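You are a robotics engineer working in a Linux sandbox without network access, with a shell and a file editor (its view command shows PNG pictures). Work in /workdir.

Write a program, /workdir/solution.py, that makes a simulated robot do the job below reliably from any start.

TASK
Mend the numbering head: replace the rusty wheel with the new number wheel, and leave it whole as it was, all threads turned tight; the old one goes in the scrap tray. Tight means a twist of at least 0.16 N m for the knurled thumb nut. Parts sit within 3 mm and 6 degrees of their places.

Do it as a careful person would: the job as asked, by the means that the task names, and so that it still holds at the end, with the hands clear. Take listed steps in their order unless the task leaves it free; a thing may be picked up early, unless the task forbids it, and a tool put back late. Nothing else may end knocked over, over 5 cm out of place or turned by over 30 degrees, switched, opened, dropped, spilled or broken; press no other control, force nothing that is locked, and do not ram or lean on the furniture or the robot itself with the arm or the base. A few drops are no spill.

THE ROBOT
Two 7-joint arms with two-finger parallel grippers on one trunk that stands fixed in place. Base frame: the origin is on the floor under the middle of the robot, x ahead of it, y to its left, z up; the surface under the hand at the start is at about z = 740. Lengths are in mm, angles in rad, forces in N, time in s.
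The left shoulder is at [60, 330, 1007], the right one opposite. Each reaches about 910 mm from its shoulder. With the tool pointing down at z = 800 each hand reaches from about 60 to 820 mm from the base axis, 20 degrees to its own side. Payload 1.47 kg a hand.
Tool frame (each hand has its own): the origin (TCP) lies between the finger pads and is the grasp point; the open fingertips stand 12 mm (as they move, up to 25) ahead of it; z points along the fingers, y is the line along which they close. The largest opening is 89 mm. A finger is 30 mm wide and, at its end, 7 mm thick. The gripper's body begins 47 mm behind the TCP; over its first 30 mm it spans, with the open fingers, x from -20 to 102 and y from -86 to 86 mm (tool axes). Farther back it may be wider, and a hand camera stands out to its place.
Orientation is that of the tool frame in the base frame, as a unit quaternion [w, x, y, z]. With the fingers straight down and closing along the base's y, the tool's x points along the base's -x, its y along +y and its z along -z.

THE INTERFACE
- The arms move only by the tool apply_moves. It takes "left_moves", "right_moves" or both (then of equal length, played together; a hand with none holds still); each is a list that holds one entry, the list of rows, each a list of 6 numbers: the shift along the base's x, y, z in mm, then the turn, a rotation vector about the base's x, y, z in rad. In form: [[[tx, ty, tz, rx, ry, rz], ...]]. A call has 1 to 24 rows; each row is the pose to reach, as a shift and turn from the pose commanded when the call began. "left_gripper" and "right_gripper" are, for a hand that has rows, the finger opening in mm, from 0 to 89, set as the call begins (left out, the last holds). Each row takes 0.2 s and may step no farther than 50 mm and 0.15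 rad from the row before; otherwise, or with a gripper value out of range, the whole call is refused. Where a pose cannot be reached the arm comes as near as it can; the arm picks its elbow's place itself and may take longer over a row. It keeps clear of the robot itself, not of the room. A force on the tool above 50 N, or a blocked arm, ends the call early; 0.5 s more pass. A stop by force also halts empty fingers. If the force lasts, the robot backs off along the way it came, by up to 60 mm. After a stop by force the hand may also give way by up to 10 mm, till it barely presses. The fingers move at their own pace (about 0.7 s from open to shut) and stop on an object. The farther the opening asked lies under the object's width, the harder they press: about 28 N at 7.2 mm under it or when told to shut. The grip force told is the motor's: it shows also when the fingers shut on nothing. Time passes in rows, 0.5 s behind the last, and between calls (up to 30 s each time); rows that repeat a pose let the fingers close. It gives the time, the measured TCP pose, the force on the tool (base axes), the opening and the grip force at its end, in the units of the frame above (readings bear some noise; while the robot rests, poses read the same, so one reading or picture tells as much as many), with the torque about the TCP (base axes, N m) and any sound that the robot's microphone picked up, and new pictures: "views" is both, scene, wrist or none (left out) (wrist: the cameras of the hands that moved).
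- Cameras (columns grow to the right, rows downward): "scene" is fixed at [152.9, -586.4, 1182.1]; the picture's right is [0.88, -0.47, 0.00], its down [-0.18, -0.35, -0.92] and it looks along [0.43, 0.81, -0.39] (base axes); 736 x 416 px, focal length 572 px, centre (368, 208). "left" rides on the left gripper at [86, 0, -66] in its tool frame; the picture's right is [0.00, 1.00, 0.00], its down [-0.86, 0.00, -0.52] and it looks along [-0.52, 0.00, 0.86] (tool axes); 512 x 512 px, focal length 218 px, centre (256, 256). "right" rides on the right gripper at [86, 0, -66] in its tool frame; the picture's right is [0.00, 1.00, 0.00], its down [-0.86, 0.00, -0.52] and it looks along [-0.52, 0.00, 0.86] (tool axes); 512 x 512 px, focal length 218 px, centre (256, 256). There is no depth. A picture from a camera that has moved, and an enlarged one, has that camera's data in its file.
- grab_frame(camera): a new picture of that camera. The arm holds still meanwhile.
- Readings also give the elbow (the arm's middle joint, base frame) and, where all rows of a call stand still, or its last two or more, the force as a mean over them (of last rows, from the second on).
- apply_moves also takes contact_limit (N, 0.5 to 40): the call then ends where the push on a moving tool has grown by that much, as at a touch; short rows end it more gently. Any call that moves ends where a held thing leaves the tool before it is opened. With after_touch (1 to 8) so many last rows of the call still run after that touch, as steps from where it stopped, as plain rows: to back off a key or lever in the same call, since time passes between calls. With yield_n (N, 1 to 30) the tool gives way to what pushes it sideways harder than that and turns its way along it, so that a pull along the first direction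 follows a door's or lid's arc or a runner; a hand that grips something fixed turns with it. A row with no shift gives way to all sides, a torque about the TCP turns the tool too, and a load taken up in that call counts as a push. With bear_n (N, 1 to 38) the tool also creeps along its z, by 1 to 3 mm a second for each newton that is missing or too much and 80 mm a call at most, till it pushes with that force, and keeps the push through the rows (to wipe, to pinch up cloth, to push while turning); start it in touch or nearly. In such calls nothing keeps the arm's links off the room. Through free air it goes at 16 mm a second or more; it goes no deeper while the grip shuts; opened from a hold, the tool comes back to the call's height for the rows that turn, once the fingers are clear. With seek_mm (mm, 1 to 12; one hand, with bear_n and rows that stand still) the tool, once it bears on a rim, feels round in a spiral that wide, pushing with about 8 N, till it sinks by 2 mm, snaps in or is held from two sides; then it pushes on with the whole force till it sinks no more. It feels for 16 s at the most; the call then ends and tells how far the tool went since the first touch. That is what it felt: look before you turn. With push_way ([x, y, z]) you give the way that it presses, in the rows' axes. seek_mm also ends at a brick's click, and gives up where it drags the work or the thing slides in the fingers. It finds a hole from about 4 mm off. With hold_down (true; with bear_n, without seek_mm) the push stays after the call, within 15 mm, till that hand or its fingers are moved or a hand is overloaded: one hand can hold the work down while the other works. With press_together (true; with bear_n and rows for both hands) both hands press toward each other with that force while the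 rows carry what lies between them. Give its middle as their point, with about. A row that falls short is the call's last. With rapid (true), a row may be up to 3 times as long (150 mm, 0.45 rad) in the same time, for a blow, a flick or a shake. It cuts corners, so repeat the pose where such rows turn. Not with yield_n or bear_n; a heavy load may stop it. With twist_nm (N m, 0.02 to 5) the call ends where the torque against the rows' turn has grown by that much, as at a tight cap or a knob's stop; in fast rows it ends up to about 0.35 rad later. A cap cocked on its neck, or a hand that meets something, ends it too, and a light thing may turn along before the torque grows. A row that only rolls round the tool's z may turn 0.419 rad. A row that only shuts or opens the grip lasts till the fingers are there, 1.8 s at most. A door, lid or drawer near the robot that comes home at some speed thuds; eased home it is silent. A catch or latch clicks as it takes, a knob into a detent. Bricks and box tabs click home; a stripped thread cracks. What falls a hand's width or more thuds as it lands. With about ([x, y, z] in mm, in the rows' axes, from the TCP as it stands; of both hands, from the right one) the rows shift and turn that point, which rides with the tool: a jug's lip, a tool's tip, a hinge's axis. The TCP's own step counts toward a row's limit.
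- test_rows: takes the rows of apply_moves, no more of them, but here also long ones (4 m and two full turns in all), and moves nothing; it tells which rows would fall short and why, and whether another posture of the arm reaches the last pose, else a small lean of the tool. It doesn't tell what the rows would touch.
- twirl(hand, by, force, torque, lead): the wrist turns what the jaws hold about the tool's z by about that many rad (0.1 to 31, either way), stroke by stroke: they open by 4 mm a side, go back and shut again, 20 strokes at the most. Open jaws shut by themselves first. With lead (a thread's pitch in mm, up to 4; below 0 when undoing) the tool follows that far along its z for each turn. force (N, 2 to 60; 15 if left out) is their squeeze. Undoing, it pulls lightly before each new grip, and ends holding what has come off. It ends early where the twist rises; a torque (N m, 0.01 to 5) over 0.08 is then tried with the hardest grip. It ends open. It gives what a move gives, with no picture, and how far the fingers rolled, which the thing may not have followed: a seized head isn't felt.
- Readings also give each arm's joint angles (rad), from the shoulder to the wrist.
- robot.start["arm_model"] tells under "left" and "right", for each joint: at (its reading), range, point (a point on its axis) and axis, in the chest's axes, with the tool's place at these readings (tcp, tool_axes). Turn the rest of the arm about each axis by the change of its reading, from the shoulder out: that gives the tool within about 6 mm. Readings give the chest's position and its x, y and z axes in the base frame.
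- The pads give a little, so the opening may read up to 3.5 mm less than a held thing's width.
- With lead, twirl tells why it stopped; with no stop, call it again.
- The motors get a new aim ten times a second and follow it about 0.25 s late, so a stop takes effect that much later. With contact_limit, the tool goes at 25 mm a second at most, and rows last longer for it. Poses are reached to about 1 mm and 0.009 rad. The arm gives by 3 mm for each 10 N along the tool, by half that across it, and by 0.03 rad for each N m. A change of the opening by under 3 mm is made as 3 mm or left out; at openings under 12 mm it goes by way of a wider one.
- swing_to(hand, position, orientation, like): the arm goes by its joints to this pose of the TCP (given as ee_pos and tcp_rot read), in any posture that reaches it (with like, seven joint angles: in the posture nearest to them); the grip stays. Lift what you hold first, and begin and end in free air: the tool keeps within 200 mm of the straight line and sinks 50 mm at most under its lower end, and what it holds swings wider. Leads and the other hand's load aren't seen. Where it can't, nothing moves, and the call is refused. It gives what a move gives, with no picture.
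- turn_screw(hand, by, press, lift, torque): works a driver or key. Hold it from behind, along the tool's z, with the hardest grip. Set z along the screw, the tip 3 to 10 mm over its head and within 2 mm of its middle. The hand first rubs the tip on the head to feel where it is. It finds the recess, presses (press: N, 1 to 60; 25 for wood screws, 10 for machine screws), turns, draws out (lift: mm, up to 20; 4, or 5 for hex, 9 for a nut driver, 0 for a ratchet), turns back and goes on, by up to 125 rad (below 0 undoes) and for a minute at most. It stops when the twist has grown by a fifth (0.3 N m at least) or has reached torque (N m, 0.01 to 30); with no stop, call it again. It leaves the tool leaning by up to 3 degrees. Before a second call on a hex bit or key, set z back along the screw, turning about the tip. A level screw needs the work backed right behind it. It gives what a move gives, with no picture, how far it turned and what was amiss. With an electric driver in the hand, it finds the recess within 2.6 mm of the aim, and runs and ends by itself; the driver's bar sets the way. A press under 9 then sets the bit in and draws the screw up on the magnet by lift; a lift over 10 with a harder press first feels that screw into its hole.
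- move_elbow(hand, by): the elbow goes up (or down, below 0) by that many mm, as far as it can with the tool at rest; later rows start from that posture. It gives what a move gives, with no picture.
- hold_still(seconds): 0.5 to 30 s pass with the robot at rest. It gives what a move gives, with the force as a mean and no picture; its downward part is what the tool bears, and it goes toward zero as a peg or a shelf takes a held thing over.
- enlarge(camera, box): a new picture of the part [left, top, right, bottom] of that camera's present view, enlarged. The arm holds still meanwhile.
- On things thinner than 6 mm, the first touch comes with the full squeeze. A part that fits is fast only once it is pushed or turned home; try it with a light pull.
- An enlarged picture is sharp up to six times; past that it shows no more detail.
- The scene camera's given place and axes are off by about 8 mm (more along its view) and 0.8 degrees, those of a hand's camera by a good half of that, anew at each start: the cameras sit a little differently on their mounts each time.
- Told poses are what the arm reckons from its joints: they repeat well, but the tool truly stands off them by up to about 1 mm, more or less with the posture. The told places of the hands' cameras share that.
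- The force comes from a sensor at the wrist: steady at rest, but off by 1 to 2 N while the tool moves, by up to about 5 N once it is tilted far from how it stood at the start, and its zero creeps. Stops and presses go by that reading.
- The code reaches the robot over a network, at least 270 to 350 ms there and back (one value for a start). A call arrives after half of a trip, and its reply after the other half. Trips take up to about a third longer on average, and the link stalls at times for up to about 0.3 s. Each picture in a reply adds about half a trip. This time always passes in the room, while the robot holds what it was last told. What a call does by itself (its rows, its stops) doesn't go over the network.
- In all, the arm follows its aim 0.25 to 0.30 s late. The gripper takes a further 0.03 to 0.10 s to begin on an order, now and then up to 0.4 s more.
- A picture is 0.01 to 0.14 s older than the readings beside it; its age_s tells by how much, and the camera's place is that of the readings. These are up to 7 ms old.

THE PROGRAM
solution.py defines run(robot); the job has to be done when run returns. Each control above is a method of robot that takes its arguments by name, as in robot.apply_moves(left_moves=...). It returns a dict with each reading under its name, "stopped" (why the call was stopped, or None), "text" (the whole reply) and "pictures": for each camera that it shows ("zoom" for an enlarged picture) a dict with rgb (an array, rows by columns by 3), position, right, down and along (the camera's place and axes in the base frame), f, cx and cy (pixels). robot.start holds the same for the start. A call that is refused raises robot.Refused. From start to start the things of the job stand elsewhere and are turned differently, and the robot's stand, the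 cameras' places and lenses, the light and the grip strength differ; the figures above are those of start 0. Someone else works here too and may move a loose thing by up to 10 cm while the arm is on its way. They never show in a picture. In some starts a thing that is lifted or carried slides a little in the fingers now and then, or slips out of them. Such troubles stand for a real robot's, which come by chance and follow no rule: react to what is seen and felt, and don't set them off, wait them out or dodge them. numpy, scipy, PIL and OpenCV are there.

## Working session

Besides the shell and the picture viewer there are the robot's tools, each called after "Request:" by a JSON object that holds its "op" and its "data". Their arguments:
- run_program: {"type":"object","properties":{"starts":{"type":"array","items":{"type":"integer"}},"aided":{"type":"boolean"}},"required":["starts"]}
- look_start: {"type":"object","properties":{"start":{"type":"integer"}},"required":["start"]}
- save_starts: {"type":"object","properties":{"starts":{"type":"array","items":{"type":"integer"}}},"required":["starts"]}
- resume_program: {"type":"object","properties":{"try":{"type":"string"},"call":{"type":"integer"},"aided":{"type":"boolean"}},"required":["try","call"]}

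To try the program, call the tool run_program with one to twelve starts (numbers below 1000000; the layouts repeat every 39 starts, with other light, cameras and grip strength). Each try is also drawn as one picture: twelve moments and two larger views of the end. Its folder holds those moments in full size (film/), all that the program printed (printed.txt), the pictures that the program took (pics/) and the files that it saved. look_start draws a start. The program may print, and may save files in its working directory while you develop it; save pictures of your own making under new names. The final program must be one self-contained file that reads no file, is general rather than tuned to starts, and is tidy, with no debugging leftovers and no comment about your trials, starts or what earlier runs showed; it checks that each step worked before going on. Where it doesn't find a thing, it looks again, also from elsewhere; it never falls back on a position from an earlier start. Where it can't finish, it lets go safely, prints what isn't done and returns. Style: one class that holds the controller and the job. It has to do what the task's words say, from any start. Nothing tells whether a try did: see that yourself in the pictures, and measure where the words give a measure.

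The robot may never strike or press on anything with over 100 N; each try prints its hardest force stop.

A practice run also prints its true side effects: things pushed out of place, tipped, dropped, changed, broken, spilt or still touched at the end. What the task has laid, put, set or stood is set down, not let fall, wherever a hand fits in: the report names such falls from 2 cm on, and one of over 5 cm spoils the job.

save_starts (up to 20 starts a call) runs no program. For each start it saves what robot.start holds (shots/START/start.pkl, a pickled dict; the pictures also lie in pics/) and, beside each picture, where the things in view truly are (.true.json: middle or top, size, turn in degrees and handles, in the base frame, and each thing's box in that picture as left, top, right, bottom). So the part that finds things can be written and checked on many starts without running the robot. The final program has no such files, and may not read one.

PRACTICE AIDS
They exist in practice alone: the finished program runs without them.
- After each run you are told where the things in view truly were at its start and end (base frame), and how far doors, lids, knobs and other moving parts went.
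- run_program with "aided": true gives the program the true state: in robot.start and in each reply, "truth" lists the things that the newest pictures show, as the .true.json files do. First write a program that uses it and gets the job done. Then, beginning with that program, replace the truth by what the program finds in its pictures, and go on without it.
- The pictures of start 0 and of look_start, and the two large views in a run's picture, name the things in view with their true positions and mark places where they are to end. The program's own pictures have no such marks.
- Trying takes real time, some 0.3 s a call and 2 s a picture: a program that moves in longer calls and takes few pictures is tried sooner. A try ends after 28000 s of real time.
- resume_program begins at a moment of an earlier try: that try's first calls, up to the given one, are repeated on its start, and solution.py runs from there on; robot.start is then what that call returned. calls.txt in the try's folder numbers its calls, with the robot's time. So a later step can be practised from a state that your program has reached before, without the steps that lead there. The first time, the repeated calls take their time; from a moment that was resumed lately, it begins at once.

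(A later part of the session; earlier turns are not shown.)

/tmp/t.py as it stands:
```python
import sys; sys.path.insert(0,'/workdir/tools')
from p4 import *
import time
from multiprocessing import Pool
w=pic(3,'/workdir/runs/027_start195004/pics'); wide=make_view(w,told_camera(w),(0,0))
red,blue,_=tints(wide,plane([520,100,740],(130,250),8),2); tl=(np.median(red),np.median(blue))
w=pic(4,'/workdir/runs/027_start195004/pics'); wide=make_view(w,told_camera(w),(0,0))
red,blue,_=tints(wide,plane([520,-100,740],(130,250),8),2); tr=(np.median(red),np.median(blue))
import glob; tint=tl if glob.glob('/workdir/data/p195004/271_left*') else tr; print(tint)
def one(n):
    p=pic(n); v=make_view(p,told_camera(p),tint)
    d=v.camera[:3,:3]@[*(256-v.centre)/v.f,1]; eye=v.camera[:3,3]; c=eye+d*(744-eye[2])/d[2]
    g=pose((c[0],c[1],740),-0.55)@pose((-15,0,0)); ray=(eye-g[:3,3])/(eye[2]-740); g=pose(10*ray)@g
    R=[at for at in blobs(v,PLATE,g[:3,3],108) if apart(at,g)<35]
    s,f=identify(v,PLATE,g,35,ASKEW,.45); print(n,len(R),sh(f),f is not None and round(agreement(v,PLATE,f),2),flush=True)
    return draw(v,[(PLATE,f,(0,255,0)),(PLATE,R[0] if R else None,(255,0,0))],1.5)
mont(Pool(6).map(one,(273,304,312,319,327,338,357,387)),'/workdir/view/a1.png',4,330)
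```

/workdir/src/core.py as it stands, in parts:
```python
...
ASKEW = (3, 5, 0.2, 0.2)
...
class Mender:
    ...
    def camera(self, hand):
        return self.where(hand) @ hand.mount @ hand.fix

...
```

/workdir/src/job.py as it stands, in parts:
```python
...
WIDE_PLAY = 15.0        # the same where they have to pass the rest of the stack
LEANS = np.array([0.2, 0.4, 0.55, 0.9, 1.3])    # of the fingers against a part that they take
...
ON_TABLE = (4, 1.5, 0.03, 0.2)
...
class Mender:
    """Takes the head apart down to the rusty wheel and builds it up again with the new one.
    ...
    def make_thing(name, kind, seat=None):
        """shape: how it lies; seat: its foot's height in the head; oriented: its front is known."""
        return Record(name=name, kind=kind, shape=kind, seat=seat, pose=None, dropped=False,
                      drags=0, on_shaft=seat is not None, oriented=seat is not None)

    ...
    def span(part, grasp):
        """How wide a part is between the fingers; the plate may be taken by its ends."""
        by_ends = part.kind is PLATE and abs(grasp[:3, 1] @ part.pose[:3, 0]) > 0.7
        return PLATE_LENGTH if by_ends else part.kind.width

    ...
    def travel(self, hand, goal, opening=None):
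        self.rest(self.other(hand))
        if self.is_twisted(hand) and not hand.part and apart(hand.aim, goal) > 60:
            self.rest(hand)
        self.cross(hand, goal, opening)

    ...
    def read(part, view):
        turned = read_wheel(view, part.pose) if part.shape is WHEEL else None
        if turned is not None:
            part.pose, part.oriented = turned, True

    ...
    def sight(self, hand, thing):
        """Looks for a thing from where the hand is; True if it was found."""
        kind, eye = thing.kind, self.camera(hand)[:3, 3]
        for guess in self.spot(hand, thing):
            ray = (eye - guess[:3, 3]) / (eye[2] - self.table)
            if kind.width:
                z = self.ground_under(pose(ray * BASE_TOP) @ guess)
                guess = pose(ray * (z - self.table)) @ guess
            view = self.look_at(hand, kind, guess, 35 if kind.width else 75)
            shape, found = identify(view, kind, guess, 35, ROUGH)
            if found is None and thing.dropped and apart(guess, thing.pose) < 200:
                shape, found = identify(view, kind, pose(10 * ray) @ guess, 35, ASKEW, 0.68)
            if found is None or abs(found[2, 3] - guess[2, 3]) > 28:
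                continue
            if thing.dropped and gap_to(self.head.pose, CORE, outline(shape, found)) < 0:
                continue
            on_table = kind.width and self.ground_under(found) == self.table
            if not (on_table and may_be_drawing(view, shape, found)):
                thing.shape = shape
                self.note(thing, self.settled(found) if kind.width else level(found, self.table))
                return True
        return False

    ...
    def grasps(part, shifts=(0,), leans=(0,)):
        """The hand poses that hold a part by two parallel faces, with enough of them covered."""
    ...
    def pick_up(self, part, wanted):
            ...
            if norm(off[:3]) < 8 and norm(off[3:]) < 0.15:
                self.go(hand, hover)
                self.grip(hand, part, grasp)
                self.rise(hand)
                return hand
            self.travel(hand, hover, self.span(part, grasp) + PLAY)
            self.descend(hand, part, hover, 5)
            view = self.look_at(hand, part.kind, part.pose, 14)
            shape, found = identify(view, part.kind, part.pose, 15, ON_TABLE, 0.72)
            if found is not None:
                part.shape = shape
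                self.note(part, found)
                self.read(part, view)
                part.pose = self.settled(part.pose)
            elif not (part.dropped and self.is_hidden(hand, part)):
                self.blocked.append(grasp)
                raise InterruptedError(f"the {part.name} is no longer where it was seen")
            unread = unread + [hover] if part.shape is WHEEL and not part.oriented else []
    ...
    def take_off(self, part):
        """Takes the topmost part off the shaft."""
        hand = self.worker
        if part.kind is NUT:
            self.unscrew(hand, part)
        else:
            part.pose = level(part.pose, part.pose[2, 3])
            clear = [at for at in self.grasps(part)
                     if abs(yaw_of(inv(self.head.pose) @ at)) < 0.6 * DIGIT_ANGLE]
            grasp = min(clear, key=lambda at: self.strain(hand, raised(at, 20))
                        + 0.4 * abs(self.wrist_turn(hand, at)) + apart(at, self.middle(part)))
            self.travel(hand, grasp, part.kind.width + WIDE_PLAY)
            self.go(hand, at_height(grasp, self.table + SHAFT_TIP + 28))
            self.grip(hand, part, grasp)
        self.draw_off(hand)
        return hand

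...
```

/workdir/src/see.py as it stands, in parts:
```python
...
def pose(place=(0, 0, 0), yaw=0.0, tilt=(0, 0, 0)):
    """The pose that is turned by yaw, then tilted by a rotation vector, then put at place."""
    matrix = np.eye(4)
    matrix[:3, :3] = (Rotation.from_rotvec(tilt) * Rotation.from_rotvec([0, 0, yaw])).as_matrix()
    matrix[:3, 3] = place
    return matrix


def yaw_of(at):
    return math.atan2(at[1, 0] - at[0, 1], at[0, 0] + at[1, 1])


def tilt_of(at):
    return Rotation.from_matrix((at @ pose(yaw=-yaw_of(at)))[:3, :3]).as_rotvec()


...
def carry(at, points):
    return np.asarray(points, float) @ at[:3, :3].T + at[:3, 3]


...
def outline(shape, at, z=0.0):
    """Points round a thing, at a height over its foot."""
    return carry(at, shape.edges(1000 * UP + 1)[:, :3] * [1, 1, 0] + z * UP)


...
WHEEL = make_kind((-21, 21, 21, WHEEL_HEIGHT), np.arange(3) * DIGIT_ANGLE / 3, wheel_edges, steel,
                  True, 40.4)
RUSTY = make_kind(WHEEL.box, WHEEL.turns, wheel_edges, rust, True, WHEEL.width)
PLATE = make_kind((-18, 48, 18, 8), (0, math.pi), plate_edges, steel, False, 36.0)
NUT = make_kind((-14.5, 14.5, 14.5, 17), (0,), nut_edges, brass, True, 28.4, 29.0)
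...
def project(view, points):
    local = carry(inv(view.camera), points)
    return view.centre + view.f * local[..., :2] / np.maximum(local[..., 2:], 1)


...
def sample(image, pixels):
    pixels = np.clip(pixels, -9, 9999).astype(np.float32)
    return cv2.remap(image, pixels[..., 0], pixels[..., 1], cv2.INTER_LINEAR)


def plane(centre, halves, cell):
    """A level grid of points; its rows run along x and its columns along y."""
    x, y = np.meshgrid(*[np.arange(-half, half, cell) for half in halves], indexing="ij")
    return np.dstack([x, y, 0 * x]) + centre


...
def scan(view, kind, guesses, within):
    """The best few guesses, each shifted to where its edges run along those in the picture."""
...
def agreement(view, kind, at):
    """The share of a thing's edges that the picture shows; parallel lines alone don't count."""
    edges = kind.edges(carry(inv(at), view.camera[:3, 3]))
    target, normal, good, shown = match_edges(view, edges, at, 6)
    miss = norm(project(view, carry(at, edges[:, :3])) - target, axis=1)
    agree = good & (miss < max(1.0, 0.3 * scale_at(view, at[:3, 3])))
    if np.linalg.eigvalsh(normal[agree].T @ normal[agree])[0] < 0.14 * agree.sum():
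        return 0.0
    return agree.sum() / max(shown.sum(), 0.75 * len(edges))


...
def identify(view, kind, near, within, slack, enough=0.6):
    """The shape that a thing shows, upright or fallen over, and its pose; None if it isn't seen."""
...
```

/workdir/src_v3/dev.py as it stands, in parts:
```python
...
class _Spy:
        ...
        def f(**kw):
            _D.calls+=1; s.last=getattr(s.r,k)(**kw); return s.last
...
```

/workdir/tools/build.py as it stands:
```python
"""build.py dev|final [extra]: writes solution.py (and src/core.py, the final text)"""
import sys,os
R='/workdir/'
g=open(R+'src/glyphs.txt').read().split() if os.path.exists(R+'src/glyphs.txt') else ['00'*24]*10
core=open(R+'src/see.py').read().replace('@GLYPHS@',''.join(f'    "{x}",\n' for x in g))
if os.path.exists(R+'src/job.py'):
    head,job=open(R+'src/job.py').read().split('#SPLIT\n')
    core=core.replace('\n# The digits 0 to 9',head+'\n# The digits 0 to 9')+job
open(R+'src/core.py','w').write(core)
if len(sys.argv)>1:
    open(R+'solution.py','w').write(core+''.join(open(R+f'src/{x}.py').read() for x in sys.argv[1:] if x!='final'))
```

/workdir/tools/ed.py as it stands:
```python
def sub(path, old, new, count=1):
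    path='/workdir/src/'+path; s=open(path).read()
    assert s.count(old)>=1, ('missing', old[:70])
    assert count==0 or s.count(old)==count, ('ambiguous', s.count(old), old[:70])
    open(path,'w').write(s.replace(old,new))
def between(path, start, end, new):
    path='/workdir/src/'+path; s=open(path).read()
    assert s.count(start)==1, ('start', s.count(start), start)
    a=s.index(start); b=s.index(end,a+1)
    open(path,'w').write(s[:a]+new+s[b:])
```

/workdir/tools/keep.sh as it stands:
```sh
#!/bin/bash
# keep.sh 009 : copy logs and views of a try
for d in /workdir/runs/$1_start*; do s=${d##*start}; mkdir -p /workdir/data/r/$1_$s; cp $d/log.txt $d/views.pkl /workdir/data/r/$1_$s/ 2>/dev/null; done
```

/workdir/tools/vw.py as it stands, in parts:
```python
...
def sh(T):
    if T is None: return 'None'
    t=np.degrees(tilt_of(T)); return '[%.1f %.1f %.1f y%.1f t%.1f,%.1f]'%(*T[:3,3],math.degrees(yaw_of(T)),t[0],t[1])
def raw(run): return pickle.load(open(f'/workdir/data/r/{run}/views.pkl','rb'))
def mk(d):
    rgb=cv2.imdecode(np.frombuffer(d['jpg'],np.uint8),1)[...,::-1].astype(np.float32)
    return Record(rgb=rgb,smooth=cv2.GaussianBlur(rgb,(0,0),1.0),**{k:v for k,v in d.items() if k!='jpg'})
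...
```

```bash
cd /workdir && cat > /tmp/e.py <<'E'
import sys; sys.path.insert(0,'/workdir/tools')
from ed import *
sub('see.py','''    """The share of a thing's edges that the picture shows; parallel lines alone don't count."""
    edges = kind.edges(carry(inv(at), view.camera[:3, 3]))
''','''    """The share of a thing's edges that the picture shows; none where they are all parallel."""
    eye = carry(inv(at), view.camera[:3, 3])
    edges = kind.edges(eye)
''')
sub('see.py','''    if np.linalg.eigvalsh(normal[agree].T @ normal[agree])[0] < 0.14 * agree.sum():
''','''    edge_on = eye[2] < 0.25 * norm(eye)
    if edge_on or np.linalg.eigvalsh(normal[agree].T @ normal[agree])[0] < 0.14 * agree.sum():
''')
E
python3 /tmp/e.py && python3 tools/build.py && time python3 /tmp/t.py; cat > /tmp/t3.py <<'E'
import sys,glob; sys.path.insert(0,'/workdir/tools')
from vw import *
from multiprocessing import Pool
import time
NAME=dict(PLATE=('end',),NUT=('knu',),WHEEL=('new','num'),RUSTY=('rus',))
J=[]
for d in sorted(glob.glob('/workdir/data/r/02[2-5]*')):
    for n,v in enumerate(raw(d.split('/')[-1])['views']):
        F=[f for f in v['fits'] if f[2]==ASKEW]
        if F: J.append((d.split('/')[-1],n,v,F))
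print(len(J))
def one(j):
    run,n,d,F=j; v=mk(d); name=F[0][0]; kind=getattr(core,name); g=v.fits[0][1][0]; eye=v.camera[:3,3]; g=pose(10*(eye-g[:3,3])/(eye[2]-740))@g
    T=[t for t in v.truth or [] if t['name'][:3] in NAME[name] and 'stand' not in t['name'] and 'centre' in t and norm(np.array(t['centre'])-g[:3,3])<45]
    if not T and n%4: return
    t=time.time(); s,f=identify(v,kind,g,35,ASKEW,.4); q=0 if f is None else agreement(v,s,f)
    if T or q>.55: print(run,n,name,'old %.2f new %.2f'%(max(f[4] for f in F),q),s.quarters,sh(f),[(t['centre'],t['tilt']) for t in T],'%.0fs'%(time.time()-t),flush=True)
Pool(2).map(one,J,1)
E
timeout 550 python3 /tmp/t3.py
```

```text
(np.float32(-0.09664129), np.float32(-0.054022904))
319 1 [623.9 -77.8 742.8 y-31.9 t40.4,-25.6] 0.65
327 1 [624.5 -74.0 744.3 y-31.9 t40.9,-25.8] 0.74
273 1 [624.4 -78.5 741.8 y-32.0 t40.2,-25.4] 0.68
312 1 [622.7 -77.8 746.2 y-32.1 t37.0,-20.8] 0.73
338 1 [610.6 -73.3 741.8 y-32.2 t39.9,-24.9] 0.7
304 1 [624.4 -72.9 744.2 y-32.0 t40.7,-25.6] 0.65
357 1 [610.4 -73.6 741.6 y-32.2 t39.4,-24.5] 0.75
387 1 [623.7 -78.1 742.6 y-31.9 t39.9,-25.3] 0.66
132
022_14 61 PLATE old 0.89 new 0.88 0 [633.9 -9.9 769.7 y56.1 t-10.0,2.9] [([642.0, 3.0, 770.0], 10)] 5s
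023_1 39 RUSTY old 0.95 new 0.95 0 [613.0 18.5 770.0 y11.5 t-14.2,-4.1] [([612.0, 20.0, 775.0], 15)] 1s
023_1 54 WHEEL old 0.34 new 0.52 0 [408.4 -85.6 758.3 y6.5 t76.9,3.1] [([408.0, -92.0, 760.0], 90)] 4s
023_1 55 WHEEL old 0.45 new 0.43 0 [439.5 -62.5 750.2 y43.3 t-17.0,9.8] [([408.0, -92.0, 760.0], 90)] 4s
023_1 99 WHEEL old 0.42 new 0.79 0 [408.7 -99.4 759.3 y16.7 t-90.1,2.2] [([408.0, -92.0, 760.0], 90)] 4s
023_1 113 WHEEL old 0.32 new 0.45 0 [412.2 -86.0 753.1 y-4.9 t76.8,-1.7] [([408.0, -92.0, 760.0], 90)] 4s
023_1 134 WHEEL old 0.37 new 0.80 0 [408.2 -98.7 759.0 y16.5 t-89.9,2.8] [([408.0, -92.0, 760.0], 90)] 4s
023_3 52 WHEEL old 0.44 new 0.43 0 [562.6 -106.3 771.5 y3.6 t38.0,-67.9] [([567.0, -135.0, 778.0], 0), ([567.0, -135.0, 790.0], 0), ([567.0, -135.0, 802.0], 0)] 4s
023_3 53 WHEEL old 0.37 new 0.00 0 None [([567.0, -135.0, 778.0], 0), ([567.0, -135.0, 790.0], 0), ([567.0, -135.0, 802.0], 0)] 4s
023_3 60 WHEEL old 0.47 new 0.49 0 [593.5 -137.0 772.7 y20.0 t69.2,-23.9] [([567.0, -135.0, 778.0], 0), ([567.0, -135.0, 790.0], 0), ([567.0, -135.0, 802.0], 0), ([567.0, -135.0, 814.0], 0)] 4s
023_3 61 WHEEL old 0.46 new 0.43 0 [593.9 -137.2 771.7 y19.2 t68.1,-26.5] [([567.0, -135.0, 778.0], 0), ([567.0, -135.0, 790.0], 0), ([567.0, -135.0, 802.0], 0)] 4s
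023_3 70 WHEEL old 0.46 new 0.48 0 [431.0 130.1 749.9 y17.1 t-31.3,-55.1] [([429.0, 131.0, 760.0], 90)] 4s
023_3 76 WHEEL old 0.42 new 0.00 0 None [([567.0, -135.0, 778.0], 0), ([567.0, -135.0, 790.0], 0), ([567.0, -135.0, 802.0], 0)] 4s
023_3 78 WHEEL old 0.33 new 0.00 0 None [([567.0, -135.0, 778.0], 0), ([567.0, -135.0, 790.0], 0), ([567.0, -135.0, 802.0], 0)] 4s
023_3 79 WHEEL old 0.33 new 0.49 0 [610.8 -130.2 782.7 y3.2 t78.5,-25.0] [([567.0, -135.0, 778.0], 0), ([567.0, -135.0, 790.0], 0), ([567.0, -135.0, 802.0], 0)] 3s
023_3 84 WHEEL old 0.54 new 0.48 0 [571.0 -136.4 779.5 y25.3 t-46.6,-76.4] [([567.0, -135.0, 778.0], 0), ([567.0, -135.0, 790.0], 0)] 3s
023_3 85 WHEEL old 0.30 new 0.43 0 [426.1 135.7 758.8 y2.9 t33.6,66.3] [([429.0, 131.0, 760.0], 90)] 4s
023_3 92 WHEEL old 0.50 new 0.45 0 [542.4 -134.2 774.1 y146.5 t9.2,43.6] [([567.0, -135.0, 778.0], 0), ([567.0, -135.0, 790.0], 0), ([567.0, -135.0, 802.0], 0)] 3s
023_3 93 WHEEL old 0.35 new 0.47 0 [438.3 136.8 755.9 y30.0 t-0.7,-68.1] [([429.0, 131.0, 760.0], 90)] 3s
023_3 95 WHEEL old 0.37 new 0.00 0 None [([567.0, -135.0, 778.0], 0), ([567.0, -135.0, 790.0], 0), ([567.0, -135.0, 802.0], 0)] 3s
023_3 100 WHEEL old 0.38 new 0.43 0 [542.0 -106.7 779.1 y168.1 t24.0,35.1] [([567.0, -135.0, 778.0], 0), ([567.0, -135.0, 790.0], 0)] 4s
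023_3 101 WHEEL old 0.36 new 0.00 0 None [([429.0, 131.0, 760.0], 90)] 4s
023_3 116 WHEEL old 0.50 new 0.47 2 [534.6 -117.1 780.8 y-5.9 t36.8,20.1] [([567.0, -135.0, 778.0], 0), ([567.0, -135.0, 790.0], 0)] 4s
023_3 117 WHEEL old 0.41 new 0.47 0 [437.7 126.3 755.7 y38.5 t-30.0,-68.5] [([429.0, 131.0, 760.0], 90)] 4s
023_35 42 WHEEL old 0.37 new 0.00 0 None [([635.0, -75.0, 778.0], 0), ([635.0, -75.0, 790.0], 0), ([635.0, -74.0, 802.0], 0)] 4s
023_38 54 WHEEL old 0.33 new 0.46 0 [632.9 -249.9 773.6 y60.6 t43.7,-56.7] [([611.0, -271.0, 778.0], 0), ([611.0, -271.0, 790.0], 0), ([611.0, -271.0, 802.0], 0)] 4s
023_38 55 WHEEL old 0.34 new 0.00 0 None [([611.0, -271.0, 778.0], 0), ([611.0, -271.0, 790.0], 0), ([611.0, -271.0, 802.0], 0)] 4s
023_4 33 WHEEL old 0.97 new 0.97 2 [559.7 46.6 742.1 y17.0 t3.0,9.1] [([562.0, 47.0, 748.0], 171)] 4s
023_38 68 RUSTY old 0.32 new 0.51 0 [620.8 -173.6 756.0 y4.7 t-6.9,70.6] [([629.0, -174.0, 761.0], 88)] 4s
023_4 41 WHEEL old 0.44 new 0.43 0 [602.8 -312.2 761.2 y35.2 t-47.7,68.2] [([607.0, -310.0, 760.0], 90)] 4s
023_4 43 WHEEL old 0.46 new 0.50 0 [599.4 -315.8 754.2 y-7.3 t-45.5,42.9] [([607.0, -310.0, 760.0], 90)] 4s
023_4 50 WHEEL old 0.41 new 0.47 0 [600.3 -321.0 748.7 y69.0 t-57.1,57.7] [([607.0, -310.0, 760.0], 90)] 4s
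023_4 58 WHEEL old 0.35 new 0.54 2 [618.1 -304.8 751.8 y29.8 t41.9,-62.3] [([607.0, -310.0, 760.0], 90)] 4s
023_4 64 WHEEL old 0.46 new 0.54 2 [596.7 -317.5 758.7 y-8.2 t-38.4,44.0] [([607.0, -310.0, 760.0], 90)] 4s
023_4 73 WHEEL old 0.44 new 0.49 2 [604.9 -319.8 755.0 y22.4 t-63.1,48.2] [([607.0, -310.0, 760.0], 90)] 4s
023_4 109 WHEEL old 0.32 new 0.44 2 [621.6 -310.3 752.8 y8.5 t37.8,-72.4] [([607.0, -310.0, 760.0], 90)] 4s
023_7 71 WHEEL old 0.46 new 0.52 2 [649.6 41.8 775.6 y42.7 t-14.4,40.9] [([677.0, 57.0, 778.0], 0), ([677.0, 57.0, 790.0], 0), ([677.0, 57.0, 802.0], 0)] 4s
024_1 46 WHEEL old 0.46 new 0.48 0 [586.5 -232.8 752.8 y22.8 t-56.6,-8.4] [([578.0, -229.0, 760.0], 90)] 4s
024_1 52 WHEEL old 0.46 new 0.50 0 [573.2 -239.4 754.6 y-1.4 t-72.5,-7.6] [([578.0, -229.0, 760.0], 90)] 4s
024_1 53 WHEEL old 0.51 new 0.47 2 [572.5 -49.0 780.8 y14.6 t-43.2,5.1] [([587.0, -25.0, 778.0], 0), ([587.0, -25.0, 790.0], 0), ([587.0, -25.0, 802.0], 0)] 4s
024_1 54 WHEEL old 0.40 new 0.00 0 None [([587.0, -25.0, 778.0], 0), ([587.0, -25.0, 790.0], 0), ([587.0, -25.0, 802.0], 0)] 4s
024_1 58 WHEEL old 0.32 new 0.45 0 [567.8 -225.3 759.6 y19.5 t71.8,9.7] [([578.0, -229.0, 760.0], 90)] 4s
024_1 80 NUT old 0.63 new 0.62 0 [601.7 -61.4 765.6 y-0.0 t6.1,1.6] [([604.0, -62.0, 773.0], 5)] 2s
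024_1 59 WHEEL old 0.38 new 0.40 0 [582.0 -37.4 780.8 y21.6 t93.5,10.3] [([587.0, -25.0, 778.0], 0), ([587.0, -25.0, 790.0], 0), ([587.0, -25.0, 802.0], 0)] 4s
024_18 58 NUT old 0.59 new 0.59 0 [416.4 13.2 765.2 y-0.4 t5.4,-5.2] [([415.0, 12.0, 773.0], 6)] 2s
024_18 62 NUT old 0.52 new 0.52 0 [418.3 9.7 764.9 y0.5 t3.9,-6.1] [([416.0, 10.0, 773.0], 6)] 2s
024_4 42 WHEEL old 0.30 new 0.48 0 [622.6 -229.0 749.5 y25.4 t-47.0,-54.5] [([618.0, -221.0, 760.0], 90)] 4s
024_4 44 WHEEL old 0.31 new 0.00 0 None [([640.0, 5.0, 778.0], 0), ([640.0, 5.0, 790.0], 0)] 4s
024_4 70 NUT old 0.30 new 0.00 0 None [([655.0, 44.0, 772.0], 0)] 2s
024_4 75 NUT old 0.48 new 0.47 0 [654.7 42.9 765.5 y-0.3 t-1.4,1.9] [([655.0, 44.0, 772.0], 0)] 2s
024_4 80 NUT old 0.47 new 0.46 0 [654.8 44.0 764.8 y0.2 t0.5,1.4] [([655.0, 44.0, 772.0], 0)] 2s
024_4 85 NUT old 0.48 new 0.48 0 [654.7 43.2 765.0 y-0.2 t-1.3,1.0] [([655.0, 44.0, 772.0], 0)] 2s
024_4 90 NUT old 0.47 new 0.47 0 [655.1 43.5 764.7 y-0.1 t-1.2,0.1] [([655.0, 44.0, 772.0], 0)] 2s
024_4 95 NUT old 0.47 new 0.47 0 [654.9 44.3 764.3 y0.2 t0.7,1.5] [([655.0, 44.0, 772.0], 0)] 2s
024_4 100 NUT old 0.50 new 0.50 0 [655.3 43.8 764.5 y-0.1 t-0.6,-0.2] [([655.0, 44.0, 772.0], 0)] 2s
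025_1 67 NUT old 0.96 new 0.96 0 [592.3 -53.1 772.3 y1.9 t46.3,10.7] [([594.0, -58.0, 776.0], 47)] 0s
025_1 70 NUT old 0.94 new 0.96 0 [591.0 -54.0 772.4 y1.4 t44.9,9.5] [([593.0, -60.0, 776.0], 45)] 1s
025_1 73 NUT old 0.96 new 0.96 0 [590.8 -54.9 771.4 y1.5 t44.1,12.1] [([593.0, -60.0, 776.0], 45)] 1s
025_1 76 NUT old 0.95 new 0.96 0 [590.2 -55.7 771.8 y-2.8 t50.4,0.8] [([590.0, -62.0, 776.0], 50)] 1s
025_1 79 NUT old 0.96 new 0.96 0 [590.5 -56.0 772.2 y1.7 t50.3,-3.5] [([590.0, -62.0, 776.0], 50)] 1s
025_1 83 NUT old 0.96 new 0.95 0 [591.1 -56.0 772.7 y0.3 t49.2,-6.4] [([591.0, -62.0, 776.0], 49)] 1s
025_13 35 WHEEL old 0.34 new 0.50 0 [577.2 -406.9 754.6 y17.9 t-43.9,58.5] [([582.0, -398.0, 760.0], 90)] 4s
025_13 69 NUT old 1.00 new 1.00 0 [560.8 28.7 771.1 y4.1 t-44.3,12.5] [([561.0, 35.0, 776.0], 46)] 1s
025_13 39 WHEEL old 0.38 new 0.40 0 [587.0 -396.4 754.4 y9.0 t36.3,-53.2] [([582.0, -398.0, 760.0], 90)] 4s
025_13 72 NUT old 0.45 new 0.46 0 [612.3 96.3 751.9 y2.5 t-13.4,-73.7] [([597.0, 98.0, 755.0], 90)] 2s
025_18 35 WHEEL old 0.41 new 0.47 0 [602.3 320.6 756.7 y6.4 t-19.3,-83.8] [([590.0, 324.0, 760.0], 90)] 4s
025_3 92 NUT old 0.54 new 0.51 0 [530.6 -150.9 766.9 y-0.7 t6.3,-3.6] [([529.0, -153.0, 773.0], 6)] 2s
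025_4 37 WHEEL old 0.39 new 0.46 2 [585.4 -234.0 752.1 y-4.8 t56.2,-34.2] [([581.0, -241.0, 760.0], 90)] 4s
025_4 41 WHEEL old 0.38 new 0.48 0 [591.6 -235.9 754.2 y20.2 t61.0,-60.3] [([581.0, -241.0, 760.0], 90)] 4s
025_4 62 NUT old 0.54 new 0.53 0 [615.9 32.3 779.7 y-2.4 t67.2,-30.2] [([611.0, 24.0, 779.0], 100)] 2s
025_4 64 NUT old 0.47 new 0.54 0 [610.5 34.6 782.0 y-1.6 t81.1,-29.0] [([611.0, 24.0, 779.0], 100)] 2s
025_4 68 NUT old 0.52 new 0.49 0 [603.5 25.1 770.6 y-1.0 t-8.3,10.7] [([611.0, 24.0, 779.0], 100)] 2s
025_4 66 NUT old 0.45 new 0.45 0 [603.8 11.1 774.8 y-1.4 t-40.0,11.0] [([611.0, 24.0, 779.0], 100)] 2s
025_4 70 NUT old 0.45 new 0.49 0 [602.7 4.6 773.6 y-6.5 t-52.6,6.5] [([611.0, 24.0, 779.0], 100)] 2s
025_4 81 NUT old 0.49 new 0.53 2 [600.6 15.7 782.5 y0.7 t-68.8,22.5] [([611.0, 24.0, 779.0], 100)] 2s
025_4 83 NUT old 0.50 new 0.50 0 [603.3 25.5 772.3 y-0.0 t-7.4,10.6] [([611.0, 24.0, 779.0], 100)] 2s
025_4 85 NUT old 0.45 new 0.50 2 [620.7 36.2 780.9 y-7.4 t78.4,-55.8] [([611.0, 24.0, 779.0], 100)] 2s
025_4 89 NUT old 0.49 new 0.52 2 [614.7 21.3 776.2 y3.4 t-25.3,-20.7] [([611.0, 24.0, 779.0], 100)] 2s
025_4 91 NUT old 0.47 new 0.47 0 [604.2 11.7 776.9 y-0.4 t-58.9,9.3] [([611.0, 24.0, 779.0], 100)] 2s
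025_4 93 NUT old 0.42 new 0.46 0 [603.0 4.2 775.5 y0.0 t-46.8,8.2] [([611.0, 24.0, 779.0], 100)] 2s
025_4 95 NUT old 0.50 new 0.49 2 [605.5 21.6 776.3 y1.0 t-45.2,25.1] [([611.0, 24.0, 779.0], 100)] 2s
025_4 97 NUT old 0.46 new 0.47 0 [601.6 4.2 775.2 y-0.0 t-51.0,9.1] [([611.0, 24.0, 779.0], 100)] 2s
025_4 108 NUT old 0.46 new 0.50 2 [608.6 28.0 776.1 y-2.2 t40.2,-29.0] [([611.0, 24.0, 779.0], 100)] 2s
025_4 110 NUT old 0.46 new 0.46 0 [599.3 17.6 769.8 y-0.5 t-22.6,20.7] [([611.0, 24.0, 779.0], 100)] 2s
025_4 112 NUT old 0.50 new 0.48 2 [605.2 25.6 775.4 y-0.1 t-7.7,11.3] [([611.0, 24.0, 779.0], 100)] 2s
025_4 114 NUT old 0.46 new 0.44 2 [616.8 34.5 781.3 y7.6 t78.0,-44.3] [([611.0, 24.0, 779.0], 100)] 2s
025_4 127 NUT old 0.52 new 0.50 0 [609.0 37.3 779.9 y1.2 t53.9,-21.7] [([611.0, 24.0, 779.0], 100)] 2s
025_4 129 NUT old 0.46 new 0.49 0 [607.7 40.2 777.8 y-1.0 t71.6,-10.5] [([611.0, 24.0, 779.0], 100)] 2s
025_4 131 NUT old 0.41 new 0.43 0 [609.7 15.8 770.9 y-2.2 t-38.9,13.1] [([611.0, 24.0, 779.0], 100)] 2s
025_4 133 NUT old 0.51 new 0.48 0 [622.0 31.3 778.3 y-0.2 t18.3,-64.0] [([611.0, 24.0, 779.0], 100)] 2s
025_4 135 NUT old 0.44 new 0.45 0 [613.8 35.6 782.8 y-0.4 t95.3,-31.6] [([611.0, 24.0, 779.0], 100)] 2s
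025_4 146 NUT old 0.48 new 0.54 0 [611.4 34.2 779.9 y-2.7 t79.4,-30.3] [([611.0, 24.0, 779.0], 100)] 2s
025_4 148 NUT old 0.44 new 0.48 2 [615.9 34.1 782.9 y-0.2 t79.1,-47.9] [([611.0, 24.0, 779.0], 100)] 2s
025_4 150 NUT old 0.50 new 0.48 0 [604.4 19.1 781.7 y0.2 t-68.3,25.6] [([611.0, 24.0, 779.0], 100)] 2s
025_4 152 NUT old 0.45 new 0.46 0 [603.6 6.0 778.8 y-0.4 t-57.2,-7.2] [([611.0, 24.0, 779.0], 100)] 2s
real	0m20.984s
user	0m40.429s
sys	0m0.255s
```

```bash
cd /workdir && grep -n "edge_on" src/see.py | head -3 && cat > /tmp/e.py <<'E'
import sys; sys.path.insert(0,'/workdir/tools')
from ed import *
sub('job.py','35, ASKEW, 0.68)','35, ASKEW, 0.62)')
sub('job.py','''            shape, found = identify(view, part.kind, part.pose, 15, ON_TABLE, 0.72)
''','''            enough = 0.72 if norm(tilt_of(part.pose)) < 0.1 else 0.58
            shape, found = identify(view, part.kind, part.pose, 15, ON_TABLE, enough)
''')
E
python3 /tmp/e.py && python3 tools/build.py dev exp3 && python3 -c "import ast;ast.parse(open('solution.py').read())"
cat > /tmp/t4.py <<'E'
import sys,time; sys.path.insert(0,'/workdir/tools')
from vw import *
p=Mender.make_thing('p',PLATE); p.pose=pose((500,0,740))
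for k in (PLATE,WHEEL,NUT,NUT.fallen[0],NUT.fallen[1]):
    p.kind=p.shape=k; t=time.time(); g=Mender.grasps(p,(0,-6,6,-11,11),(0,*LEANS,*-LEANS)); print(len(g),time.time()-t, np.ptp(outline(k,p.pose),axis=0))
p.kind=p.shape=PLATE
print([(sh(g),Mender.span(p,g)) for g in Mender.grasps(p)])
E
python3 /tmp/t4.py
```

```text
433:    edge_on = eye[2] < 0.25 * norm(eye)
434:    if edge_on or np.linalg.eigvalsh(normal[agree].T @ normal[agree])[0] < 0.14 * agree.sum():
248 0.012811422348022461 [66. 36.  0.]
310 0.015796899795532227 [41.69 40.42  0.  ]
310 0.015816450119018555 [28.49 28.49  0.  ]
310 0.015804052352905273 [28.49 28.49  0.  ]
62 0.0032868385314941406 [17.  28.5  0. ]
[('[487.0 0.0 765.5 y0.0 t0.0,0.0]', 36.0), ('[487.0 0.0 765.5 y180.0 t0.0,0.0]', 36.0), ('[515.0 0.0 765.5 y0.0 t0.0,0.0]', 36.0), ('[515.0 0.0 765.5 y180.0 t0.0,0.0]', 36.0), ('[543.0 0.0 765.5 y0.0 t0.0,0.0]', 36.0), ('[543.0 0.0 765.5 y180.0 t0.0,0.0]', 36.0), ('[515.0 0.0 761.1 y90.0 t0.0,0.0]', 66.0), ('[515.0 0.0 761.1 y-90.0 t0.0,0.0]', 66.0)]
```

```bash
cd /workdir && python3 - <<'E'
import sys; sys.path.insert(0,'/workdir/tools')
from ed import *
sub('job.py','self.travel(hand, grasp, part.kind.width + WIDE_PLAY)','self.travel(hand, grasp, self.span(part, grasp) + WIDE_PLAY)')
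E
python3 tools/build.py dev exp3
```

```text
(no output)
```

Request:
{"op": "run_program", "data": {"starts": [0,2,4,6,9,16,20,27], "aided": true}}

```text
start 0: the program ran to its end; ended at 888 s after 456 calls; force stops 0; side effects: nh wheel4 was dropped, not set down; nh plate was dropped, not set down; nh wheel3 was dropped, not set down; picture: runs/028_start0/film.png
truly, at the start (base frame, mm): numbering head stand middle [483.0, 87.0, 796.0], turned -43.0 degrees; number wheel middle [478.0, 81.0, 778.0], turned -43.0 degrees; number wheel middle [478.0, 81.0, 790.0], turned -43.0 degrees; number wheel middle [478.0, 81.0, 802.0], turned -43.0 degrees; new number wheel middle [629.0, -140.0, 746.0], turned 157.0 degrees; number wheel middle [478.0, 81.0, 826.0], turned -43.0 degrees; end plate middle [488.0, 92.0, 836.0], turned -43.0 degrees; knurled thumb nut middle [478.0, 81.0, 849.0], turned -43.0 degrees; rusty wheel middle [478.0, 81.0, 814.0], turned -43.0 degrees; scrap top [618.0, 239.0, 744.0], turned -81.0 degrees; scrap tray middle [618.0, 239.0, 751.0], turned -81.0 degrees
truly, at the end (base frame, mm): numbering head stand middle [483.0, 87.0, 796.0], turned -43.0 degrees; number wheel middle [478.0, 81.0, 778.0], turned -43.0 degrees; number wheel middle [478.0, 81.0, 790.0], turned -43.0 degrees; number wheel middle [478.0, 81.0, 802.0], turned -43.0 degrees; new number wheel middle [423.0, -24.0, 746.0], turned 36.0 degrees; number wheel middle [500.0, 343.0, 746.0], turned -53.0 degrees; end plate middle [432.0, 249.0, 744.0], turned 139.0 degrees; knurled thumb nut middle [448.0, -71.0, 748.0], turned 2.0 degrees; rusty wheel middle [478.0, 81.0, 814.0], turned -43.0 degrees; scrap top [621.0, 240.0, 744.0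], turned -80.0 degrees; scrap tray middle [621.0, 240.0, 751.0], turned -80.0 degrees
plate: -64,45,19/28 ok1; 1,44,28/0 ok1; None ok; 34,-68,28/180 ok1; 9,101,4/0 ok; 132,23,4/0 ok; None ok; wheel: 23,-68,30/0 ok; -114,-32,6/0 ok; -114,-32,6/0 ok1; 
Stopped: end. Not done: take the head apart; put the rusty wheel in the scrap tray; fit the new wheel; put the head together and tighten the nut.

start 2: the program ran to its end; ended at 897 s after 464 calls; force stops 0; side effects: nh wheel4 was dropped, not set down; nh plate was dropped, not set down; picture: runs/028_start2/film.png
truly, at the start (base frame, mm): numbering head stand middle [650.0, -163.0, 796.0], turned -132.0 degrees; number wheel middle [644.0, -158.0, 778.0], turned -132.0 degrees; number wheel middle [644.0, -158.0, 790.0], turned -132.0 degrees; number wheel middle [644.0, -158.0, 802.0], turned -132.0 degrees; new number wheel middle [642.0, -334.0, 746.0], turned 40.0 degrees; number wheel middle [644.0, -158.0, 826.0], turned -132.0 degrees; end plate middle [655.0, -168.0, 836.0], turned -132.0 degrees; knurled thumb nut middle [644.0, -158.0, 849.0], turned -132.0 degrees; rusty wheel middle [644.0, -158.0, 814.0], turned -132.0 degrees; scrap top [627.0, 41.0, 744.0], turned -80.0 degrees; scrap tray middle [627.0, 41.0, 751.0], turned -80.0 degrees
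truly, at the end (base frame, mm): numbering head stand middle [650.0, -163.0, 796.0], turned -132.0 degrees; number wheel middle [644.0, -158.0, 778.0], turned -132.0 degrees; number wheel middle [644.0, -158.0, 790.0], turned -132.0 degrees; number wheel middle [644.0, -158.0, 802.0], turned -132.0 degrees; new number wheel middle [572.0, -250.0, 746.0], turned 114.0 degrees; number wheel middle [484.0, -168.0, 746.0], turned 110.0 degrees; end plate middle [510.0, -58.0, 744.0], turned 45.0 degrees; knurled thumb nut middle [537.0, -263.0, 748.0], turned -66.0 degrees; rusty wheel middle [644.0, -158.0, 814.0], turned -132.0 degrees; scrap top [628.0, 45.0, 744.0], turned -81.0 degrees
plate: -116,46,4/180 ok; 13,56,31/170 ok; -66,55,4/180 ok; -2,43,32/166 ok; 30,-51,28/180 ok; -32,-57,28/180 ok; -105,-0,4/0 ok; wheel: 9,-116,6/0 ok; 9,-116,6/0 ok1; 9,-116,6/0 ok2; 
Stopped: end. Not done: take the head apart; put the rusty wheel in the scrap tray; fit the new wheel; put the head together and tighten the nut.

start 4: the program ran to its end; ended at 859 s after 436 calls; force stops 0; side effects: nh wheel4 was dropped, not set down; nh wheel3 was dropped, not set down; nh plate was dropped, not set down; picture: runs/028_start4/film.png
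truly, at the start (base frame, mm): numbering head stand middle [647.0, 1.0, 796.0], turned -122.0 degrees; number wheel middle [640.0, 5.0, 778.0], turned -122.0 degrees; number wheel middle [640.0, 5.0, 790.0], turned -122.0 degrees; number wheel middle [640.0, 5.0, 802.0], turned -122.0 degrees; new number wheel middle [663.0, -140.0, 746.0], turned -168.0 degrees; number wheel middle [640.0, 5.0, 826.0], turned -122.0 degrees; end plate middle [653.0, -3.0, 836.0], turned -122.0 degrees; knurled thumb nut middle [640.0, 5.0, 849.0], turned -122.0 degrees; rusty wheel middle [640.0, 5.0, 814.0], turned -122.0 degrees; scrap top [628.0, 210.0, 744.0], turned -93.0 degrees; scrap tray middle [628.0, 210.0, 751.0], turned -93.0 degrees
truly, at the end (base frame, mm): numbering head stand middle [647.0, 1.0, 796.0], turned -122.0 degrees; number wheel middle [640.0, 5.0, 778.0], turned -122.0 degrees; number wheel middle [640.0, 5.0, 790.0], turned -122.0 degrees; number wheel middle [640.0, 5.0, 802.0], turned -118.0 degrees; new number wheel middle [653.0, 57.0, 770.0], turned -23.0 degrees; number wheel middle [489.0, -47.0, 746.0], turned 99.0 degrees; end plate middle [513.0, 65.0, 744.0], turned 41.0 degrees; knurled thumb nut middle [551.0, -119.0, 748.0], turned -58.0 degrees; rusty wheel middle [640.0, 5.0, 814.0], turned -118.0 degrees; scrap top [628.0, 210.0, 744.0], turned -93.0 degrees
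plate: -16,-95,4/0 ok; -87,13,4/0 ok; 2,-66,28/180 ok; -2,-64,28/0 ok; -22,-43,32/166 ok1; 89,110,4/0 ok; -6,-58,28/180 ok; wheel: -16,51,30/180 ok; -16,51,30/180 ok; -16,51,30/180 ok; 
Stopped: end. Not done: take the head apart; put the rusty wheel in the scrap tray; fit the new wheel; put the head together and tighten the nut.

start 6: the program ran to its end; ended at 1085 s after 505 calls; force stops 0; side effects: nh plate was dropped, not set down; nh wheel3 was dropped, not set down; picture: runs/028_start6/film.png
truly, at the start (base frame, mm): numbering head stand middle [523.0, -74.0, 796.0], turned -102.0 degrees; number wheel middle [515.0, -72.0, 778.0], turned -102.0 degrees; number wheel middle [515.0, -72.0, 790.0], turned -102.0 degrees; number wheel middle [515.0, -72.0, 802.0], turned -102.0 degrees; new number wheel middle [649.0, -231.0, 746.0], turned 130.0 degrees; number wheel middle [515.0, -72.0, 826.0], turned -102.0 degrees; end plate middle [530.0, -76.0, 836.0], turned -102.0 degrees; knurled thumb nut middle [515.0, -72.0, 849.0], turned -102.0 degrees; rusty wheel middle [515.0, -72.0, 814.0], turned -102.0 degrees; scrap top [608.0, 156.0, 744.0], turned -85.0 degrees; scrap tray middle [608.0, 156.0, 751.0], turned -85.0 degrees
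truly, at the end (base frame, mm): numbering head stand middle [523.0, -74.0, 796.0], turned -102.0 degrees; number wheel middle [515.0, -73.0, 778.0], turned -102.0 degrees; number wheel middle [515.0, -73.0, 790.0], turned -102.0 degrees; number wheel middle [515.0, -73.0, 802.0], turned -102.0 degrees; new number wheel middle [564.0, -231.0, 746.0], turned -117.0 degrees; number wheel middle [515.0, -73.0, 826.0], turned -102.0 degrees; end plate middle [501.0, 85.0, 744.0], turned 91.0 degrees; knurled thumb nut middle [468.0, -217.0, 748.0], turned -68.0 degrees; rusty wheel middle [515.0, -73.0, 814.0], turned -102.0 degrees; scrap top [608.0, 156.0, 744.0], turned -85.0 degrees
plate: 19,-46,28/0 ok; -6,69,28/180 ok3; -4,-80,17/126 ok; None ok; -261,49,4/0 ok1; -76,10,16/23 ok; -0,100,4/180 ok; wheel: -12,-114,6/180 ok1; 17,-169,6/0 ok; -81,3,6/0 ok; 
Stopped: end. Not done: take the head apart; put the rusty wheel in the scrap tray; fit the new wheel; put the head together and tighten the nut.

start 9: the program ran to its end; ended at 1438 s after 638 calls; force stops 0; side effects: nh plate was dropped, not set down; nh wheel3 was dropped, not set down; picture: runs/028_start9/film.png
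truly, at the start (base frame, mm): numbering head stand middle [563.0, -16.0, 796.0], turned -68.0 degrees; number wheel middle [556.0, -19.0, 778.0], turned -68.0 degrees; number wheel middle [556.0, -19.0, 790.0], turned -68.0 degrees; number wheel middle [556.0, -19.0, 802.0], turned -68.0 degrees; new number wheel middle [589.0, -269.0, 746.0], turned 57.0 degrees; number wheel middle [556.0, -19.0, 826.0], turned -68.0 degrees; end plate middle [570.0, -13.0, 836.0], turned -68.0 degrees; knurled thumb nut middle [556.0, -19.0, 849.0], turned -68.0 degrees; rusty wheel middle [556.0, -19.0, 814.0], turned -68.0 degrees; scrap top [665.0, 154.0, 744.0], turned -98.0 degrees; scrap tray middle [665.0, 154.0, 751.0], turned -98.0 degrees; numbering head leaflet middle [775.0, -190.0, 873.0], turned -92.0 degrees
truly, at the end (base frame, mm): numbering head stand middle [563.0, -16.0, 796.0], turned -68.0 degrees; number wheel middle [555.0, -19.0, 778.0], turned -68.0 degrees; number wheel middle [555.0, -19.0, 790.0], turned -68.0 degrees; number wheel middle [556.0, -19.0, 802.0], turned -66.0 degrees; new number wheel middle [416.0, 68.0, 746.0], turned -16.0 degrees; number wheel middle [556.0, -19.0, 826.0], turned -66.0 degrees; end plate middle [437.0, -98.0, 744.0], turned -78.0 degrees; knurled thumb nut middle [556.0, 145.0, 748.0], turned 15.0 degrees; rusty wheel middle [556.0, -19.0, 814.0], turned -66.0 degrees
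plate: -37,-44,28/180 ok1; None ok; 98,-2,4/0 ok2; 57,97,4/180 ok1; 70,171,4/0 ok; 10,-92,4/180 ok; -12,89,4/0 ok; wheel: -70,-18,6/0 ok; -70,36,20/90 ok6; 87,-48,6/0 ok; 
Stopped: end. Not done: take the head apart; put the rusty wheel in the scrap tray; fit the new wheel; put the head together and tighten the nut.

start 16: the program ran to its end; ended at 1131 s after 569 calls; force stops 0; side effects: nh plate was dropped, not set down; nh wheel3 was dropped, not set down; picture: runs/028_start16/film.png
truly, at the start (base frame, mm): numbering head stand middle [701.0, 193.0, 796.0], turned -48.0 degrees; number wheel middle [695.0, 188.0, 778.0], turned -48.0 degrees; number wheel middle [695.0, 188.0, 790.0], turned -48.0 degrees; number wheel middle [695.0, 188.0, 802.0], turned -48.0 degrees; new number wheel middle [755.0, -30.0, 746.0], turned -154.0 degrees; number wheel middle [695.0, 188.0, 826.0], turned -48.0 degrees; end plate middle [706.0, 198.0, 836.0], turned -48.0 degrees; knurled thumb nut middle [695.0, 188.0, 849.0], turned -48.0 degrees; rusty wheel middle [695.0, 188.0, 814.0], turned -48.0 degrees; scrap top [653.0, 373.0, 744.0], turned -81.0 degrees; scrap tray middle [653.0, 373.0, 751.0], turned -81.0 degrees
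truly, at the end (base frame, mm): numbering head stand middle [701.0, 193.0, 796.0], turned -48.0 degrees; number wheel middle [695.0, 187.0, 778.0], turned -48.0 degrees; number wheel middle [695.0, 188.0, 790.0], turned -48.0 degrees; number wheel middle [695.0, 188.0, 802.0], turned -47.0 degrees; new number wheel middle [651.0, 407.0, 764.0], turned -53.0 degrees; scrap top [666.0, 378.0, 744.0], turned -83.0 degrees; scrap tray middle [666.0, 378.0, 751.0], turned -83.0 degrees
plate: 1,-55,29/0 ok; 93,186,9/0 ok; None ok; -104,-12,5/180 ok; -32,105,5/0 ok; 186,74,5/180 ok; 8,50,29/0 ok; wheel: 98,202,25/90 FAIL 567 s way to the new wheel

Stopped: end. Not done: take the head apart; put the rusty wheel in the scrap tray; fit the new wheel; put the head together and tighten the nut.

start 20: the program ran to its end; ended at 1263 s after 599 calls; force stops 0; side effects: nh wheel3 was dropped, not set down; nh plate was dropped, not set down; picture: runs/028_start20/film.png
truly, at the start (base frame, mm): numbering head stand middle [682.0, 277.0, 796.0], turned -49.0 degrees; number wheel middle [676.0, 271.0, 778.0], turned -49.0 degrees; number wheel middle [676.0, 271.0, 790.0], turned -49.0 degrees; number wheel middle [676.0, 271.0, 802.0], turned -49.0 degrees; new number wheel middle [760.0, 119.0, 746.0], turned 107.0 degrees; number wheel middle [676.0, 271.0, 826.0], turned -49.0 degrees; end plate middle [688.0, 281.0, 836.0], turned -49.0 degrees; knurled thumb nut middle [676.0, 271.0, 849.0], turned -49.0 degrees; rusty wheel middle [676.0, 271.0, 814.0], turned -49.0 degrees; scrap top [591.0, 522.0, 744.0], turned -79.0 degrees; scrap tray middle [591.0, 522.0, 751.0], turned -79.0 degrees
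truly, at the end (base frame, mm): numbering head stand middle [682.0, 277.0, 796.0], turned -49.0 degrees; new number wheel middle [614.0, 569.0, 764.0], turned -113.0 degrees; end plate middle [570.0, 394.0, 744.0], turned -9.0 degrees; scrap top [579.0, 533.0, 744.0], turned -92.0 degrees; scrap tray middle [579.0, 533.0, 751.0], turned -92.0 degrees
plate: -51,102,4/180 ok; 21,38,33/167 ok; -67,11,19/155 ok; -85,-17,4/0 ok; 87,111,4/0 ok; 101,265,8/0 ok; -107,-35,4/0 ok; wheel: 123,-16,6/180 ok2; 129,259,24/90 FAIL 597 s way to the new wheel

Stopped: end. Not done: take the head apart; put the rusty wheel in the scrap tray; fit the new wheel; put the head together and tighten the nut.

start 27: the program ran to its end; ended at 869 s after 445 calls; force stops 0; side effects: nh worn was dropped, not set down; nh wheel3 was dropped, not set down; nh wheel4 was dropped, not set down; nh plate was dropped, not set down; picture: runs/028_start27/film.png
truly, at the start (base frame, mm): numbering head stand middle [642.0, -233.0, 796.0], turned -120.0 degrees; number wheel middle [635.0, -228.0, 778.0], turned -120.0 degrees; number wheel middle [635.0, -228.0, 790.0], turned -120.0 degrees; number wheel middle [635.0, -228.0, 802.0], turned -120.0 degrees; new number wheel middle [534.0, -394.0, 746.0], turned 179.0 degrees; number wheel middle [635.0, -228.0, 826.0], turned -120.0 degrees; end plate middle [648.0, -236.0, 836.0], turned -120.0 degrees; knurled thumb nut middle [635.0, -228.0, 849.0], turned -120.0 degrees; rusty wheel middle [635.0, -228.0, 814.0], turned -120.0 degrees; scrap top [621.0, 7.0, 744.0], turned -93.0 degrees; scrap tray middle [621.0, 7.0, 751.0], turned -93.0 degrees
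truly, at the end (base frame, mm): numbering head stand middle [642.0, -232.0, 796.0], turned -120.0 degrees; number wheel middle [635.0, -228.0, 778.0], turned -120.0 degrees; number wheel middle [635.0, -229.0, 790.0], turned -119.0 degrees; number wheel middle [635.0, -228.0, 802.0], turned -120.0 degrees; new number wheel middle [559.0, -361.0, 746.0], turned 160.0 degrees; number wheel middle [633.0, -289.0, 770.0], turned -22.0 degrees; end plate middle [490.0, -255.0, 744.0], turned -137.0 degrees; knurled thumb nut middle [504.0, -152.0, 748.0], turned -50.0 degrees; rusty wheel middle [568.0, -320.0, 746.0], turned 33.0 degrees; scrap top [622.0, 7.0, 744.0], turned -93.0 degrees
plate: None ok; 118,69,3/180 ok; -24,108,3/0 ok; 21,-61,27/180 ok; -125,204,7/180 ok; 0,43,31/166 ok; -17,-65,27/0 ok; wheel: -26,-51,29/180 ok; -26,-50,29/180 ok; -26,-51,29/180 ok1; 
Stopped: end. Not done: take the head apart; put the rusty wheel in the scrap tray; fit the new wheel; put the head together and tighten the nut.
```

```bash
cd /workdir && tools/keep.sh 028
cat > /tmp/f.py <<'E'
import sys,glob; sys.path.insert(0,'/workdir/tools')
from vw import *
rows=[]
for run in ('028_2','028_4','028_6','028_9','028_20','028_27'):
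    S={0:[],1:[]}; Q={0:[],1:[]}
    for d in raw(run)['views']:
        F=[f for f in d['fits'] if f[0]=='PLATE' and f[3] is not None and f[4]>.7]
        T=[t for t in d['truth'] or [] if t['name']=='end plate']
        if not F or not T or not d['stack'].endswith('see_held'): continue
        at=F[0][3]
        if abs(yaw_of(inv(d['hand'])@at))>.2 or norm(tilt_of(at))>.06: continue
        v=mk(d); im=sample(v.rgb,project(v,carry(at,plane([12,0,8],(42,22),0.2)))).mean(2)
        k=int(T[0]['tilt']>90); S[k].append(im/np.median(im[170:280,50:170])); Q[k].append(round(F[0][4],2))
    print(run,Q)
    if S[0] and S[1]:
        a,b=np.mean(S[0],0),np.mean(S[1],0); hp=lambda x:np.clip(128+900*cv2.GaussianBlur(x-cv2.medianBlur(np.clip(x*128,0,255).astype(np.uint8),41)/128,(0,0),1.2),0,255)
        rows.append(np.hstack([hp(a),hp(b)]))
cv2.imwrite('/workdir/view/a1.png',np.vstack([np.hstack(rows[:3]),np.hstack(rows[3:6])]))
E
python3 /tmp/f.py | sed 's/np.float64//g'
```

```text
028_2 {0: [], 1: []}
028_4 {0: [], 1: []}
028_6 {0: [], 1: []}
028_9 {0: [], 1: []}
028_20 {0: [], 1: []}
028_27 {0: [], 1: []}Traceback (most recent call last):
  File "/tmp/f.py", line 18, in <module>
    cv2.imwrite('/workdir/view/a1.png',np.vstack([np.hstack(rows[:3]),np.hstack(rows[3:6])]))
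                                                  ~~~~~~~~~^^^^^^^^^^
    return _nx.concatenate(arrs, 1, dtype=dtype, casting=casting)
           ~~~~~~~~~~~~~~~^^^^^^^^^^^^^^^^^^^^^^^^^^^^^^^^^^^^^^^
ValueError: need at least one array to concatenate
```

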